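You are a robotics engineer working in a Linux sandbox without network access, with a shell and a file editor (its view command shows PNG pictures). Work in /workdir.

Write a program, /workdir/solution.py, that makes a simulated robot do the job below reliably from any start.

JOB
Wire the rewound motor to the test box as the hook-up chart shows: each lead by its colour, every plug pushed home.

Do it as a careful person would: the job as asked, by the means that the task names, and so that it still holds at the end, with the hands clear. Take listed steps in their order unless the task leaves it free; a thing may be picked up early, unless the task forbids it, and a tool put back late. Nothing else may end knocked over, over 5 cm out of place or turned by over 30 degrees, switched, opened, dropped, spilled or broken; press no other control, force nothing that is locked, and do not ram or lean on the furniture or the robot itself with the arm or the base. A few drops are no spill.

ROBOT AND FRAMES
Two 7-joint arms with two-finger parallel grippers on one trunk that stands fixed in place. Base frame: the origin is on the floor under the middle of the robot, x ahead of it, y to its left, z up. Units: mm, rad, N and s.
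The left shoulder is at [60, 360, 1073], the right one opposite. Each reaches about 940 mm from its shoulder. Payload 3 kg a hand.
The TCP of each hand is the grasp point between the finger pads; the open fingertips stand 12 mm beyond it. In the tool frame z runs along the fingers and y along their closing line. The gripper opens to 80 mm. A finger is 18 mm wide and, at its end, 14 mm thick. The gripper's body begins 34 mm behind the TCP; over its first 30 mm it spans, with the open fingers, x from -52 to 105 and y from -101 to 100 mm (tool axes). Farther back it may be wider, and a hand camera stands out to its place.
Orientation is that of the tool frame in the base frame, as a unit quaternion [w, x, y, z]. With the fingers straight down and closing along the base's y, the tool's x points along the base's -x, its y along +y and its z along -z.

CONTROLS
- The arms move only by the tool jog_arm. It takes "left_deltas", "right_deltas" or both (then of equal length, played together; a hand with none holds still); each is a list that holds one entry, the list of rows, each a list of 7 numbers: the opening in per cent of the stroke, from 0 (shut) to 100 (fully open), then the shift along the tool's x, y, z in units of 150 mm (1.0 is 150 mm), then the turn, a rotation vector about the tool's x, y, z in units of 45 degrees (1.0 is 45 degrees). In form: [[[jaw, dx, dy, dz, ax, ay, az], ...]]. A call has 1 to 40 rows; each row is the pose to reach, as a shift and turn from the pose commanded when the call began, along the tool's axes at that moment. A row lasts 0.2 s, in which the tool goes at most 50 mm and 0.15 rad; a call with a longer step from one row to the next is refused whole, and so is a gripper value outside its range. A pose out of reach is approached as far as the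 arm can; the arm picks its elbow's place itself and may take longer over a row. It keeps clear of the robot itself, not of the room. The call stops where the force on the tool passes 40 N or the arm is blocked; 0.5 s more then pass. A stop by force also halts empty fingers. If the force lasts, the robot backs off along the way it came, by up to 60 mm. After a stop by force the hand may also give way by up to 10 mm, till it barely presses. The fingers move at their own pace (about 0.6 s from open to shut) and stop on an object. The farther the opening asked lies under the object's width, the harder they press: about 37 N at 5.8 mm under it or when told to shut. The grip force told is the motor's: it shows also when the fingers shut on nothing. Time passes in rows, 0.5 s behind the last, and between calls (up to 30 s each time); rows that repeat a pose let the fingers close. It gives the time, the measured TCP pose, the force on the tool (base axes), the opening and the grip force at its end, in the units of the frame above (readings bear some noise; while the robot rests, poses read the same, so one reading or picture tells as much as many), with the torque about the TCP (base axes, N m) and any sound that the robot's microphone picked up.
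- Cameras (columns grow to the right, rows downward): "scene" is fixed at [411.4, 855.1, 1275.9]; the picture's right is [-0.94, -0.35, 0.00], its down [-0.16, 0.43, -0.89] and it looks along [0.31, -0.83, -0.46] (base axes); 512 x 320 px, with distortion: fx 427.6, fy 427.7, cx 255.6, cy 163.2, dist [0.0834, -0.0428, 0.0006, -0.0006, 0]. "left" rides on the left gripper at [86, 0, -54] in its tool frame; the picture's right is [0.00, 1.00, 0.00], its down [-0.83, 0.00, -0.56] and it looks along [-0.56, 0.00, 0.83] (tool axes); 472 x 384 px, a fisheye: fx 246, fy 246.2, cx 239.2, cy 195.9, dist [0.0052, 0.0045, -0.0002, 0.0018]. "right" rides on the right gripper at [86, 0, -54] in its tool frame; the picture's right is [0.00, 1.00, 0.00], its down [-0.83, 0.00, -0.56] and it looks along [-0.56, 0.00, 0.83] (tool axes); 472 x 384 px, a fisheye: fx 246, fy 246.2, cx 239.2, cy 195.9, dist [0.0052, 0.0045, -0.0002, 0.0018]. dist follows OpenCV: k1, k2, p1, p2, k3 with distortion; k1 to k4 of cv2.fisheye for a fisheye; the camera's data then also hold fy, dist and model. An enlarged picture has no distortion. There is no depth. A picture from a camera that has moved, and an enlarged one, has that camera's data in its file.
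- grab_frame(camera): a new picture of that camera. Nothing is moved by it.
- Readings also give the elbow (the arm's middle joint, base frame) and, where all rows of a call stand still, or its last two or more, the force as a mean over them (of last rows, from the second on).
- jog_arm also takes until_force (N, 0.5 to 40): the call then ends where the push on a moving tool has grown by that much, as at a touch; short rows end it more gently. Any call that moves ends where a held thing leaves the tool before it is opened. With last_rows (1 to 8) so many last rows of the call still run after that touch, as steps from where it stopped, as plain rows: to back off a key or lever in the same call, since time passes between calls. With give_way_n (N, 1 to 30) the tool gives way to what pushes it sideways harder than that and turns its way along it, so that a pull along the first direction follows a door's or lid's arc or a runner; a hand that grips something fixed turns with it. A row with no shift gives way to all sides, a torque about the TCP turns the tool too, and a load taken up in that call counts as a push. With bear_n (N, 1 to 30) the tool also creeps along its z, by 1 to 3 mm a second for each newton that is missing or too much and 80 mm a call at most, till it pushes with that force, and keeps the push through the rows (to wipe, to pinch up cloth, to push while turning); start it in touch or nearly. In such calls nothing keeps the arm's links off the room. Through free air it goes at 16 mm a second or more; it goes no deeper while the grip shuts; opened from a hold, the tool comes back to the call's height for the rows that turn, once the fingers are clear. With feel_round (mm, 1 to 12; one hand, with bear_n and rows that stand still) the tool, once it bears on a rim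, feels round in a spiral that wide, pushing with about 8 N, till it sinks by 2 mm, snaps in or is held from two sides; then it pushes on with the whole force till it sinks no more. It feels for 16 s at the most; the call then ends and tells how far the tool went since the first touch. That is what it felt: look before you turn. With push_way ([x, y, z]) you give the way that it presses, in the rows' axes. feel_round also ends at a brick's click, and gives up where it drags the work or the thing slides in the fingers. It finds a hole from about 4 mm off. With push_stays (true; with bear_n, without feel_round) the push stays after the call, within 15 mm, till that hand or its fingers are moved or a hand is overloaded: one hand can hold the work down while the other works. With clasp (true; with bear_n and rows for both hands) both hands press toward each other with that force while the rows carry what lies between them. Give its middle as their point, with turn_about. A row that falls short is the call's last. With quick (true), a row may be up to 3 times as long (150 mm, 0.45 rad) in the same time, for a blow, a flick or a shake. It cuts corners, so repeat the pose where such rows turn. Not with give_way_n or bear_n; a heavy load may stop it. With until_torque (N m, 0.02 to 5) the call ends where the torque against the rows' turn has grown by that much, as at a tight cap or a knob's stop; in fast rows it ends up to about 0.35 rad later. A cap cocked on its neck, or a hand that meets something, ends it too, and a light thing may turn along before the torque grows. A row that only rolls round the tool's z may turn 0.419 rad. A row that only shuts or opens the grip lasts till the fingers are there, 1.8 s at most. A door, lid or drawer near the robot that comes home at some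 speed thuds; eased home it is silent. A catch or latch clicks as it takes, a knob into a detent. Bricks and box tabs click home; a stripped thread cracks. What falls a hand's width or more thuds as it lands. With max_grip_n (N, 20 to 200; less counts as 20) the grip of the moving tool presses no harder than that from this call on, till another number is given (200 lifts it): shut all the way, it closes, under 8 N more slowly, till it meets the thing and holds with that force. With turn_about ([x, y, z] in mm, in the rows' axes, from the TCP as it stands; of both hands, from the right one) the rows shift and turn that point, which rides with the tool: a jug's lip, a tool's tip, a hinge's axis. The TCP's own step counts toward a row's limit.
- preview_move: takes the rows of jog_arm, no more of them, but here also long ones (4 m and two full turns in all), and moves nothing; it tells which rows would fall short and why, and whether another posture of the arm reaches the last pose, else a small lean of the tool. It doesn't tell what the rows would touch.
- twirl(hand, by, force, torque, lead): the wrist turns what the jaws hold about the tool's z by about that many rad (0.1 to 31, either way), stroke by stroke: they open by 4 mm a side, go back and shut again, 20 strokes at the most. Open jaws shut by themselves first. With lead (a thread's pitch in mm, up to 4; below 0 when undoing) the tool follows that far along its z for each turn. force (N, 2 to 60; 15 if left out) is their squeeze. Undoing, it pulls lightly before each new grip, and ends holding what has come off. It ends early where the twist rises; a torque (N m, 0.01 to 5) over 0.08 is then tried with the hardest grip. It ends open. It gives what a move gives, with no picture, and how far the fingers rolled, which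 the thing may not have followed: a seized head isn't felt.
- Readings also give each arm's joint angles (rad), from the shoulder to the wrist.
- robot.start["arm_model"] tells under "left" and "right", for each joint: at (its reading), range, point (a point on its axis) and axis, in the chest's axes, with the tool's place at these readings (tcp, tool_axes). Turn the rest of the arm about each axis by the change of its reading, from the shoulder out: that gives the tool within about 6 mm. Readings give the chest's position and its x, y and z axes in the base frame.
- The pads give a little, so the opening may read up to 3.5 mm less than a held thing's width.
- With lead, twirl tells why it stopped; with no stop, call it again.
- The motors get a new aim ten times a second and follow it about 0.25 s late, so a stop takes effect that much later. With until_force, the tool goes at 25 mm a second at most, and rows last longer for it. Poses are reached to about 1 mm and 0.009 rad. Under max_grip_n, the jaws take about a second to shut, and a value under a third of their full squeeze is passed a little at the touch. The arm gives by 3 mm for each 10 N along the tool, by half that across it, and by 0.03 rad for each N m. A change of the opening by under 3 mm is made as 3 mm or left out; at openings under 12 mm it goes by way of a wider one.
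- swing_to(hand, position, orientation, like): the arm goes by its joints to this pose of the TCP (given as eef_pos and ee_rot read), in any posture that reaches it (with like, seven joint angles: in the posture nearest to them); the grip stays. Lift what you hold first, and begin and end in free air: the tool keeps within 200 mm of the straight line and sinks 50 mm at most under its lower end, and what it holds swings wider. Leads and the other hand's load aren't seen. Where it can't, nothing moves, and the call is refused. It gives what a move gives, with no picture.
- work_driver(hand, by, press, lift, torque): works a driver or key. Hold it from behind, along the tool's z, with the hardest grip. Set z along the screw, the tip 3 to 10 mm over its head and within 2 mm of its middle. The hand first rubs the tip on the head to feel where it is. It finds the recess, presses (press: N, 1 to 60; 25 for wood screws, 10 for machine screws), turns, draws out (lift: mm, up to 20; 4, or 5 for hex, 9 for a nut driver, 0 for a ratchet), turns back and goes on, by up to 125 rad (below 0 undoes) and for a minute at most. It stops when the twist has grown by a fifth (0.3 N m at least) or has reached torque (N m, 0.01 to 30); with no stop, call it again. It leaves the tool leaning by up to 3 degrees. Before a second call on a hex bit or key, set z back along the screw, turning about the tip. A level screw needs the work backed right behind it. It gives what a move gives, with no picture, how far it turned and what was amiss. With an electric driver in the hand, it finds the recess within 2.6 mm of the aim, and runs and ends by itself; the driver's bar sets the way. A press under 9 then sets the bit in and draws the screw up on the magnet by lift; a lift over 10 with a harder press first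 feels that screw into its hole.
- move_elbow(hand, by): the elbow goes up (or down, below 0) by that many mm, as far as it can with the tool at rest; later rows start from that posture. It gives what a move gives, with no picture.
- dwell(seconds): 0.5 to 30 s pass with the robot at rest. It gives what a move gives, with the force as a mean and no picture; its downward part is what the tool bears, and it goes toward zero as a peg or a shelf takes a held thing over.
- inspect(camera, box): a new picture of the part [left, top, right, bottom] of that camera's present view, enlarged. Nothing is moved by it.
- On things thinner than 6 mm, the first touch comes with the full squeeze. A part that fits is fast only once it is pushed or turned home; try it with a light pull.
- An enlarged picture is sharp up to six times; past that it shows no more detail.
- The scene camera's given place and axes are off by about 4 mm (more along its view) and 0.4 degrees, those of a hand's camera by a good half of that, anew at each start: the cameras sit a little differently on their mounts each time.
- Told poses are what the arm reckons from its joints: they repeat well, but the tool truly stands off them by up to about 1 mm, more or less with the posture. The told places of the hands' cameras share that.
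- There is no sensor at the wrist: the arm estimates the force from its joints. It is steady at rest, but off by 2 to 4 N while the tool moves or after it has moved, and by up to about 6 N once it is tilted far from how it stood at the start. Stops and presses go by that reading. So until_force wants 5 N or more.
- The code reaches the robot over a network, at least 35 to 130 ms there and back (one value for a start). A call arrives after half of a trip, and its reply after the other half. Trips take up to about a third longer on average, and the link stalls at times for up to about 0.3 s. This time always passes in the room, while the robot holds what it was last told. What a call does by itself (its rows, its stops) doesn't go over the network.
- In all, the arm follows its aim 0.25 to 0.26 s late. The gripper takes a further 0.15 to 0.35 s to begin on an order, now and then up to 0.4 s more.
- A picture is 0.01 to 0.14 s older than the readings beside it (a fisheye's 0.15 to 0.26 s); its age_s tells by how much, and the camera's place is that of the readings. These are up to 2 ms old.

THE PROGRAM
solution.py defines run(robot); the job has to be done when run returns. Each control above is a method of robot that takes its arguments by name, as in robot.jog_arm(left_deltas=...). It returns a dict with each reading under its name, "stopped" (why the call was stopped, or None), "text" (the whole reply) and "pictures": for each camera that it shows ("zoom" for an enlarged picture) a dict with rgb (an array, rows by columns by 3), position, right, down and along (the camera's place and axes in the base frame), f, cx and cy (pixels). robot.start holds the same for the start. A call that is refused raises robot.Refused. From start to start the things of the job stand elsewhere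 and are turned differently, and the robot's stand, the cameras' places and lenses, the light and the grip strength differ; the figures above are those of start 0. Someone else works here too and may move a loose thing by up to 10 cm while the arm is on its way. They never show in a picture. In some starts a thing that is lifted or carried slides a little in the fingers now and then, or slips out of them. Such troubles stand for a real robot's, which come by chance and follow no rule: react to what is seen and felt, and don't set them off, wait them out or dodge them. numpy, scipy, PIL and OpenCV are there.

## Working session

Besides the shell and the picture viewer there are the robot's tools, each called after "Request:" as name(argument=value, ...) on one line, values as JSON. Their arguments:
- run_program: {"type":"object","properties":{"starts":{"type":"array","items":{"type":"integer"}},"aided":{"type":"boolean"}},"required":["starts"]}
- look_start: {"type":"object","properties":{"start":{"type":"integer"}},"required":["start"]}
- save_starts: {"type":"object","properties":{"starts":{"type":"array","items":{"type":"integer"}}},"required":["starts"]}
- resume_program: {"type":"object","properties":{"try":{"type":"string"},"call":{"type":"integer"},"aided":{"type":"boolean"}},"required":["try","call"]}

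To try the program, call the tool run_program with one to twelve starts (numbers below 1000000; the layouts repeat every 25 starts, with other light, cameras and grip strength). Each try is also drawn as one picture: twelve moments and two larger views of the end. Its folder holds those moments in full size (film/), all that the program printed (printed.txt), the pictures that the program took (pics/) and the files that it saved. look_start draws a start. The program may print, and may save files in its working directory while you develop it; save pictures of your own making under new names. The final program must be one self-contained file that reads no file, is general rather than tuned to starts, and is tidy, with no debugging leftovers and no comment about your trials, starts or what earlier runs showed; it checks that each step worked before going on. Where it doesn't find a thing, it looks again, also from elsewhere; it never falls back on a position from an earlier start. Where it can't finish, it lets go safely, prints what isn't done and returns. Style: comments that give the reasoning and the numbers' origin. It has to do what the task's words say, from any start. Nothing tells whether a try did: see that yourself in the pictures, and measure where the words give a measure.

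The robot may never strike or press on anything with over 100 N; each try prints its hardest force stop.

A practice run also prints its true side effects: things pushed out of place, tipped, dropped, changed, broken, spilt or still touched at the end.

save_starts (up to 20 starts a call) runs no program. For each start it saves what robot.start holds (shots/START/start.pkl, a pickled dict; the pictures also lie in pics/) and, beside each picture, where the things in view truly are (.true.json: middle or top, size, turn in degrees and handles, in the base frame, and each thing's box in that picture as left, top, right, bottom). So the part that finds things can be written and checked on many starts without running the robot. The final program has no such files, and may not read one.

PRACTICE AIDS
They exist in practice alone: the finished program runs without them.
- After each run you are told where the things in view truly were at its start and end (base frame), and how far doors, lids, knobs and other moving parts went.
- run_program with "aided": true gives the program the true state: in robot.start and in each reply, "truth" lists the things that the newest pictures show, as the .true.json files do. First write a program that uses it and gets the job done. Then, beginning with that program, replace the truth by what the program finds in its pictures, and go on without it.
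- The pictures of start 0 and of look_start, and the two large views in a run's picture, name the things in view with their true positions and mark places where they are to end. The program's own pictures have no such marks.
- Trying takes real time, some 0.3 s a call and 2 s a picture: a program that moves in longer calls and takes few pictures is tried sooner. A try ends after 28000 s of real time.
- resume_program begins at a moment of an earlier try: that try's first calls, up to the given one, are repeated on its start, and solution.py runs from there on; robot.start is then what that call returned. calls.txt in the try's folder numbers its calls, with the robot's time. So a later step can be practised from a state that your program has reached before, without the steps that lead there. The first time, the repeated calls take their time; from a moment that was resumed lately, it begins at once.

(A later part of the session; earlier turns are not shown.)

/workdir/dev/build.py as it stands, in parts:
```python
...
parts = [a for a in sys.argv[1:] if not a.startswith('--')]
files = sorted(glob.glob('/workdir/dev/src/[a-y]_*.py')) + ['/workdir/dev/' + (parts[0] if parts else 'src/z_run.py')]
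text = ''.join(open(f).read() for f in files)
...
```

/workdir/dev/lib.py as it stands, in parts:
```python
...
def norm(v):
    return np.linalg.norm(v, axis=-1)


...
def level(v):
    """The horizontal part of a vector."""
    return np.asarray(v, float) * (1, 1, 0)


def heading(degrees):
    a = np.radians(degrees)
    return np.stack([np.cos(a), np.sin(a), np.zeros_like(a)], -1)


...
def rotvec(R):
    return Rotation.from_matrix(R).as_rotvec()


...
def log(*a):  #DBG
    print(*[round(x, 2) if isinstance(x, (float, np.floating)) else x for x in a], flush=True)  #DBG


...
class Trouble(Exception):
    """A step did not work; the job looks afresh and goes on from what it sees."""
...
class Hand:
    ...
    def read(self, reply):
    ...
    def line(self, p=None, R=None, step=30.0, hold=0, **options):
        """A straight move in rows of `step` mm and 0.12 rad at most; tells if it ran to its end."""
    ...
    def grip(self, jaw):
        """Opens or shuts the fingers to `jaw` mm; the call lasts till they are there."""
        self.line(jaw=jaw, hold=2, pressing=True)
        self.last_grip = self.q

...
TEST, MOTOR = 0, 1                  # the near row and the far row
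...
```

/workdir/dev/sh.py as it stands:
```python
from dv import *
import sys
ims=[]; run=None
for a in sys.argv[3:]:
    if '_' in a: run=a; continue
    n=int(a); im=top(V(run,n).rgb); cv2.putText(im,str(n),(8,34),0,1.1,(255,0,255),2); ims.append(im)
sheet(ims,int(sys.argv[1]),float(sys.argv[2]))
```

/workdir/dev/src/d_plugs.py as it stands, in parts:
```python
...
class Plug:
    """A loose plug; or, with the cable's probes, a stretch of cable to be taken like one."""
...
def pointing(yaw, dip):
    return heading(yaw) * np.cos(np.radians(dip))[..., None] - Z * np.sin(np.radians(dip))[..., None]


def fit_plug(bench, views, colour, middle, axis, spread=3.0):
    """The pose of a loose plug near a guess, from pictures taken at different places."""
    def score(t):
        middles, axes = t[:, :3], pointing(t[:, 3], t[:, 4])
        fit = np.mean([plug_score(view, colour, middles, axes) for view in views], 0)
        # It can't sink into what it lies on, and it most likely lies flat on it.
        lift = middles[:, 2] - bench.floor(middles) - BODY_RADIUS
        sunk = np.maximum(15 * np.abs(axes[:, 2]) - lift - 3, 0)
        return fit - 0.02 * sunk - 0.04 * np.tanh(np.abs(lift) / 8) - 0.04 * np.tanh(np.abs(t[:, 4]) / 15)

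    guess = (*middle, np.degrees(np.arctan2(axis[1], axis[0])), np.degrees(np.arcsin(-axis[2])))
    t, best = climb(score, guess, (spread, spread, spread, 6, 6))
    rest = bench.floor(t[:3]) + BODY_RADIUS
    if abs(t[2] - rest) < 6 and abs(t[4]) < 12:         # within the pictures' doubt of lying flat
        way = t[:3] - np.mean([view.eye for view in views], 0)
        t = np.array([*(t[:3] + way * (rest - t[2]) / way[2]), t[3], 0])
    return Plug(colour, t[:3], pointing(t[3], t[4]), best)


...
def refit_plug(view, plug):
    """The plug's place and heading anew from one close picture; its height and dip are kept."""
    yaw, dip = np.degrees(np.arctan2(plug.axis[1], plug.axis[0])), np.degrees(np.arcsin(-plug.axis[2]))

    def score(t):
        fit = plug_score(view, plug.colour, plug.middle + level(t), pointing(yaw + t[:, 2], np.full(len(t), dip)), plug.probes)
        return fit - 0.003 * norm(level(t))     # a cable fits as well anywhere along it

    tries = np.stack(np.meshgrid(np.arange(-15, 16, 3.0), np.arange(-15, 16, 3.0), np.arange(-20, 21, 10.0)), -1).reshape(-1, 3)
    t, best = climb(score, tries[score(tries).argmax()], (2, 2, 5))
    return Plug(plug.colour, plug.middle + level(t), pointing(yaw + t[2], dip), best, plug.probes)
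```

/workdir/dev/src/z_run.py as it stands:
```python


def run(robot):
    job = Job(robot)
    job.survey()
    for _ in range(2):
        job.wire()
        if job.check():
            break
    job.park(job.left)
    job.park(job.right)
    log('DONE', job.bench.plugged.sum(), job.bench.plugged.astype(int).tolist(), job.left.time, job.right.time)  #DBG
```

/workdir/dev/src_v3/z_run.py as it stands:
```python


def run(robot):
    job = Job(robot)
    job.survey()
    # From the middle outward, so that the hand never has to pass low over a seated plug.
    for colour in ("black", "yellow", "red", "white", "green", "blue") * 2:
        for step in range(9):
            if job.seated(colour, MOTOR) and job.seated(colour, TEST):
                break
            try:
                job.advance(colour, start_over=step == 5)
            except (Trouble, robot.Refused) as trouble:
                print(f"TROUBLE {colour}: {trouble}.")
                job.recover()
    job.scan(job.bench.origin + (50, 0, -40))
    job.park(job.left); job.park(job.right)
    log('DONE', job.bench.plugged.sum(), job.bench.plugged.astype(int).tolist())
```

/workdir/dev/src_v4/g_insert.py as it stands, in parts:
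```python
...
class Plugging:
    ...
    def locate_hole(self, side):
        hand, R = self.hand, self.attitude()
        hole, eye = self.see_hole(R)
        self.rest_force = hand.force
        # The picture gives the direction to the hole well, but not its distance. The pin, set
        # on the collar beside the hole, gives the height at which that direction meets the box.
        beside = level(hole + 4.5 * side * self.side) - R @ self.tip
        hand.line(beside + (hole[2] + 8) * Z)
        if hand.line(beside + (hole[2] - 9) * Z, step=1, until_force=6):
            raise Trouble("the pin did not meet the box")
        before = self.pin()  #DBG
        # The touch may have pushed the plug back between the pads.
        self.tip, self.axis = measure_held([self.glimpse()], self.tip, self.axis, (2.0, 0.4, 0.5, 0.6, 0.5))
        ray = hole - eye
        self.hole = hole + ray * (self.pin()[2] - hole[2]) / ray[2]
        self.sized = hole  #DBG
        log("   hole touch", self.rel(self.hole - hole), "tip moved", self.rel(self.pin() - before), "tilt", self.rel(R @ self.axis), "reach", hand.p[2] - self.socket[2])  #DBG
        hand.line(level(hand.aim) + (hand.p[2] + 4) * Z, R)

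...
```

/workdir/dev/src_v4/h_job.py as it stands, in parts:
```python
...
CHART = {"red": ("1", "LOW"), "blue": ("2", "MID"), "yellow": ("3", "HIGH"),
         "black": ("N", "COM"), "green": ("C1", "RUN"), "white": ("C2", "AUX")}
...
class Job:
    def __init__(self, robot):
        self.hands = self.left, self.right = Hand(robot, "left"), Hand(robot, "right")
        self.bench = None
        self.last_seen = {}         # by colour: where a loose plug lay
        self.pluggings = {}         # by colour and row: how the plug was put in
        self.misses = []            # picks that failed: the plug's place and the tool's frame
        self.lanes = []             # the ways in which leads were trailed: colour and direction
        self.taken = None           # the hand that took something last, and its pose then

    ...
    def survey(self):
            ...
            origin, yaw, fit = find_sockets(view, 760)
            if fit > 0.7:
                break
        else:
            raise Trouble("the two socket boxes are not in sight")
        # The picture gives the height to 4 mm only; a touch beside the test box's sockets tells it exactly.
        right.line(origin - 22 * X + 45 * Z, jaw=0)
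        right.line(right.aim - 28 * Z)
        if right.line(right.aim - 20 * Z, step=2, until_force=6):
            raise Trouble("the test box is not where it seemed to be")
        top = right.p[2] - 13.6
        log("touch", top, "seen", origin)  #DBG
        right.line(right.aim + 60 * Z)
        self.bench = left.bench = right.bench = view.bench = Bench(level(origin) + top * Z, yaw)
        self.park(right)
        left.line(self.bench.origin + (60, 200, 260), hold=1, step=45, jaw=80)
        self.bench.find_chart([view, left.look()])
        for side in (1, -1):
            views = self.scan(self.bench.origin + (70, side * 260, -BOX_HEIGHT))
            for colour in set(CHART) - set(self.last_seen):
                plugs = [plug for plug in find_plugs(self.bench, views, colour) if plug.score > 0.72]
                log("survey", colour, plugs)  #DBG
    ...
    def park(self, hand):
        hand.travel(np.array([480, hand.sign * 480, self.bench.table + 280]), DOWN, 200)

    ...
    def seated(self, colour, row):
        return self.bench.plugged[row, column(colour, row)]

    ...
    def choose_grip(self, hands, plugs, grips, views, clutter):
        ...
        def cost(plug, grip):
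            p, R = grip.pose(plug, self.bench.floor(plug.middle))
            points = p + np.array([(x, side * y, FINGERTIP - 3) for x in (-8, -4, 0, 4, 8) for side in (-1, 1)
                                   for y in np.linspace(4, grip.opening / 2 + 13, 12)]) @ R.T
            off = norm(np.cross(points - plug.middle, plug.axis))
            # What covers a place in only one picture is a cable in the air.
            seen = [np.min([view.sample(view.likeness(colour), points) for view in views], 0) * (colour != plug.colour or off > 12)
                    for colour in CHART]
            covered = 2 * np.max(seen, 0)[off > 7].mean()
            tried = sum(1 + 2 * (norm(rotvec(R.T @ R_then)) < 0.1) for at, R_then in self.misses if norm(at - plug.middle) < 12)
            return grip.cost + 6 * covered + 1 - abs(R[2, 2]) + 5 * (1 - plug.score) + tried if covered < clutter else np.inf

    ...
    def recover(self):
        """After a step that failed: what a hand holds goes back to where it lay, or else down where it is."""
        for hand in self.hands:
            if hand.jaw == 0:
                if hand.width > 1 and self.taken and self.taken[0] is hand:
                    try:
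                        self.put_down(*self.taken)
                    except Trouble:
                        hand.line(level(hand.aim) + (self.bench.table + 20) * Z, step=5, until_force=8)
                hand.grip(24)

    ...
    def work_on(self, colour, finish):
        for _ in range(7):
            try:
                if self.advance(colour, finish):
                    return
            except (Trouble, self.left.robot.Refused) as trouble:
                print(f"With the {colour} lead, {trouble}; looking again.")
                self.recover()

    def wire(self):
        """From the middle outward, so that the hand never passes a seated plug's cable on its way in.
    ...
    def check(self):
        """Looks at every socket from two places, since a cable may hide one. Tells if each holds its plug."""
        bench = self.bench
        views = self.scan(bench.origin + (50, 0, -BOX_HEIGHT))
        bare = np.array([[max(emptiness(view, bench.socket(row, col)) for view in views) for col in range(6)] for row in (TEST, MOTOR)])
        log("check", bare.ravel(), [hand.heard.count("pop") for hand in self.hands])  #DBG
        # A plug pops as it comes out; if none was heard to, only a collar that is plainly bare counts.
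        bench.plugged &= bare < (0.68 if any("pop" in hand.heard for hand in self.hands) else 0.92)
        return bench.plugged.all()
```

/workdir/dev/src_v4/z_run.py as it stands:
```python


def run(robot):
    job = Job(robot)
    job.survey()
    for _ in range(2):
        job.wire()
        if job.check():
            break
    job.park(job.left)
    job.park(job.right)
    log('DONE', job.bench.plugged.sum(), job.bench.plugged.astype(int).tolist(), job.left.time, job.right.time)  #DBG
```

```bash
cd /workdir/dev; f=$(ls -d /workdir/runs/030_start26*/); awk '/picture 129 /{p=1} /picture 141 /{p=0} p' $f/printed.txt | sed 's/stopped in row.*got//' | cut -c1-150; python3 sh.py 4 0.5 030_start26 129 130 131 132 133 135 136 140
```

```text
   picture 129 right t 1090.3
   picture 130 right t 1091.9
search blue [ 793.72 -377.45  724.8 ] [<blue [ 793.4 -377.5  724.8] yaw -118 dip -0 s 0.93>]
   pick right <blue [ 793.4 -377.5  724.8] yaw -118 dip -0 s 0.93> <grip -90 skew -30 open 33>
   picture 131 right t 1101.8
   close <blue [ 790.5 -381.7  724.8] yaw -117 dip -0 s 0.90>
   picture 132 right t 1103.1
   close <blue [ 789.7 -382.3  724.8] yaw -117 dip -0 s 0.86>
   stopped right [ 793.7 -375.5  744.2]  [-1.6  0.4  1.6]
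   stopped right [ 793.8 -375.2  744.2]  [0.4 0.7 1.2]
With the blue lead, something lies under the fingers beside the blue plug; looking again.
===== blue 0 True
   picture 133 right t 1123.7
   picture 134 right t 1125.3
search blue [ 793.41 -377.46  724.8 ] [<blue [ 793.7 -376.8  724.8] yaw -118 dip -0 s 0.92>]
   pick right <blue [ 793.7 -376.8  724.8] yaw -118 dip -0 s 0.92> <grip -90 skew -15 open 26>
   picture 135 right t 1136.4
   close <blue [ 792.3 -383.3  724.8] yaw -118 dip -0 s 0.90>
   picture 136 right t 1137.7
   close <blue [ 790.5 -382.4  724.8] yaw -117 dip -0 s 0.84>
   stopped right [ 795.2 -376.9  743.9]  [0.2 1.1 0.6]
   stopped right [ 794.7 -376.4  744. ]  [0.  2.1 1.6]
With the blue lead, something lies under the fingers beside the blue plug; looking again.
===== blue 0 True
   picture 137 right t 1158.6
   picture 138 right t 1160.3
search blue [ 793.69 -376.76  724.8 ] [<blue [ 794.2 -376.8  724.8] yaw -118 dip -0 s 0.92>]
   move to <blue [ 688.6 -407.2  724.8] yaw -128 dip -0 s 1.00>
   pick right <blue [ 794.2 -376.8  724.8] yaw -118 dip -0 s 0.92> <grip -115 skew 0 open 21>
   picture 139 right t 1166.5
   close <blue [ 791.9 -382.4  724.8] yaw -118 dip -0 s 0.93>
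   picture 140 right t 1167.8
   close <blue [ 792.2 -382.5  724.8] yaw -118 dip -0 s 0.94>
   gripped 11.6 z 0.07 [-0.1   1.02  0.03  1.42  0.67  0.63  1.44]
   prior [-34.06  -0.    -4.55] [-0.91 -0.   -0.42]
===== blue 0 True
```

View /workdir/dev/m1.png

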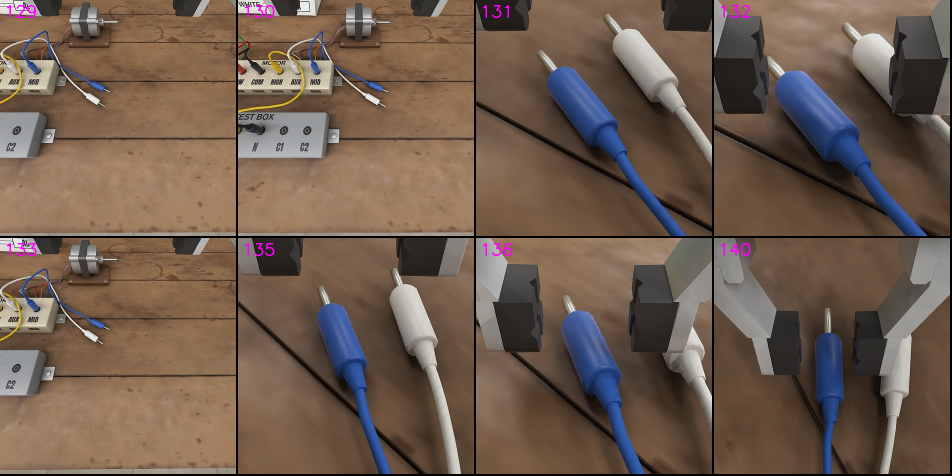

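```bash
cd /workdir/dev; python3 - <<'E'
def sub(p,old,new):
    s=open(p).read(); assert s.count(old)==1,(p,old,s.count(old)); open(p,'w').write(s.replace(old,new))
sub('src/d_plugs.py','''    """The plug's place and heading anew from one close picture; its height and dip are kept."""''',
'''    """The plug's sideways place and its heading anew, from one close picture.

    Its place lengthwise is kept: that way the picture looks aslant, which doubles the error of the camera's mount.
    """''')
sub('src/d_plugs.py','''    return Plug(plug.colour, plug.middle + level(t), pointing(yaw + t[2], dip), best, plug.probes)''',
'''    across = heading(yaw + t[2] + 90)
    return Plug(plug.colour, plug.middle + across * (level(t) @ across), pointing(yaw + t[2], dip), best, plug.probes)''')
sub('src/d_plugs.py','''if abs(t[2] - rest) < 6 and abs(t[4]) < 12:''','''if abs(t[2] - rest) < 8 and abs(t[4]) < 12:''')
sub('src/g_insert.py','''(hole[2] - 9) * Z, step=1, until_force=6):''','''(hole[2] - 20) * Z, step=1, until_force=6):''')
sub('src/h_job.py','''np.linspace(4, grip.opening / 2 + 13, 12)]''','''np.linspace(4, grip.opening / 2 + 15, 12)]''')
sub('src/h_job.py','''            tried = sum(1 + 2 * (norm(rotvec(R.T @ R_then)) < 0.1) for at, R_then in self.misses if norm(at - plug.middle) < 12)
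''','''            # After a miss, another plug is preferred; else another turn of the hand, or a narrower opening.
            tried = sum(grip.opening / 20 + (norm(rotvec(R.T @ R_then)) < 0.1)
                        for at, R_then in self.misses if norm(at - plug.middle) < 12)
''')
sub('src/h_job.py','''        return bench.plugged.all()
''','''        return bench.plugged.all()

    def clear_hands(self):
        """Puts down what is still held, and takes both hands away."""
        for step in (self.recover, lambda: self.park(self.left), lambda: self.park(self.right)):
            try:
                step()
            except self.failures as trouble:
                print(f"As the hands were cleared, {trouble}.")

    def report(self):
        missing = [f"the {colour} lead in socket {CHART[colour][row]}" for colour in CHART for row in (TEST, MOTOR)
                   if not self.seated(colour, row)]
        print("Not done: " + ", ".join(missing) + "." if missing else "All twelve plugs have snapped home.")
''')
sub('src/h_job.py','''            except (Trouble, self.left.robot.Refused) as trouble:''','''            except self.failures as trouble:''')
sub('src/h_job.py','''        self.bench = None
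        self.last_seen''','''        self.failures = Trouble, robot.Refused
        self.bench = None
        self.last_seen''')
sub('src/h_job.py','''                    except Trouble:
''','''                    except self.failures:
''')
open('src/z_run.py','w').write('''

def run(robot):
    job = Job(robot)
    for _ in range(3):      # each round takes up what the one before has left undone
        try:
            if not job.surveyed:
                job.survey()
            job.wire()
            if job.check():
                break
        except job.failures as trouble:
            print(f"The work was held up: {trouble}.")
    if job.bench is None:
        print("Not done: no lead is plugged in, since the boxes were not found.")
        return
    job.clear_hands()
    job.report()
    log('DONE', job.bench.plugged.sum(), job.bench.plugged.astype(int).tolist(), job.left.time, job.right.time)  #DBG
''')
E
grep -n "def survey" -A32 src/h_job.py | head -5
```

```text
36:    def survey(self):
37-        left, right = self.hands
38-        left.line((600, 330, 1010), DOWN, step=45)
39-        for x, y in ((660, -70), (700, -150), (620, 20)):
40-            right.line((x, y, 1020), DOWN, step=45, hold=1, jaw=80)
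```

```bash
cd /workdir/dev; python3 - <<'E'
def sub(p,old,new):
    s=open(p).read(); assert s.count(old)==1,(p,old,s.count(old)); open(p,'w').write(s.replace(old,new))
sub('src/z_run.py','if not job.surveyed:','if job.bench is None:')
sub('src/h_job.py','''        if right.line(right.aim - 20 * Z, step=2, until_force=6):
            raise Trouble("the test box is not where it seemed to be")
        top = right.p[2] - 13.6
        log("touch", top, "seen", origin)  #DBG
        right.line(right.aim + 60 * Z)
''','''        touched = not right.line(right.aim - 20 * Z, step=2, until_force=6)
        top = right.p[2] - 13.6
        log("touch", top, "seen", origin)  #DBG
        right.line(right.aim + 60 * Z)
        if not touched or abs(top - origin[2]) > 9:
            raise Trouble("the test box is not where it seemed to be")
''')
E
python3 build.py; nproc
```

```text
1500 lines
2
```

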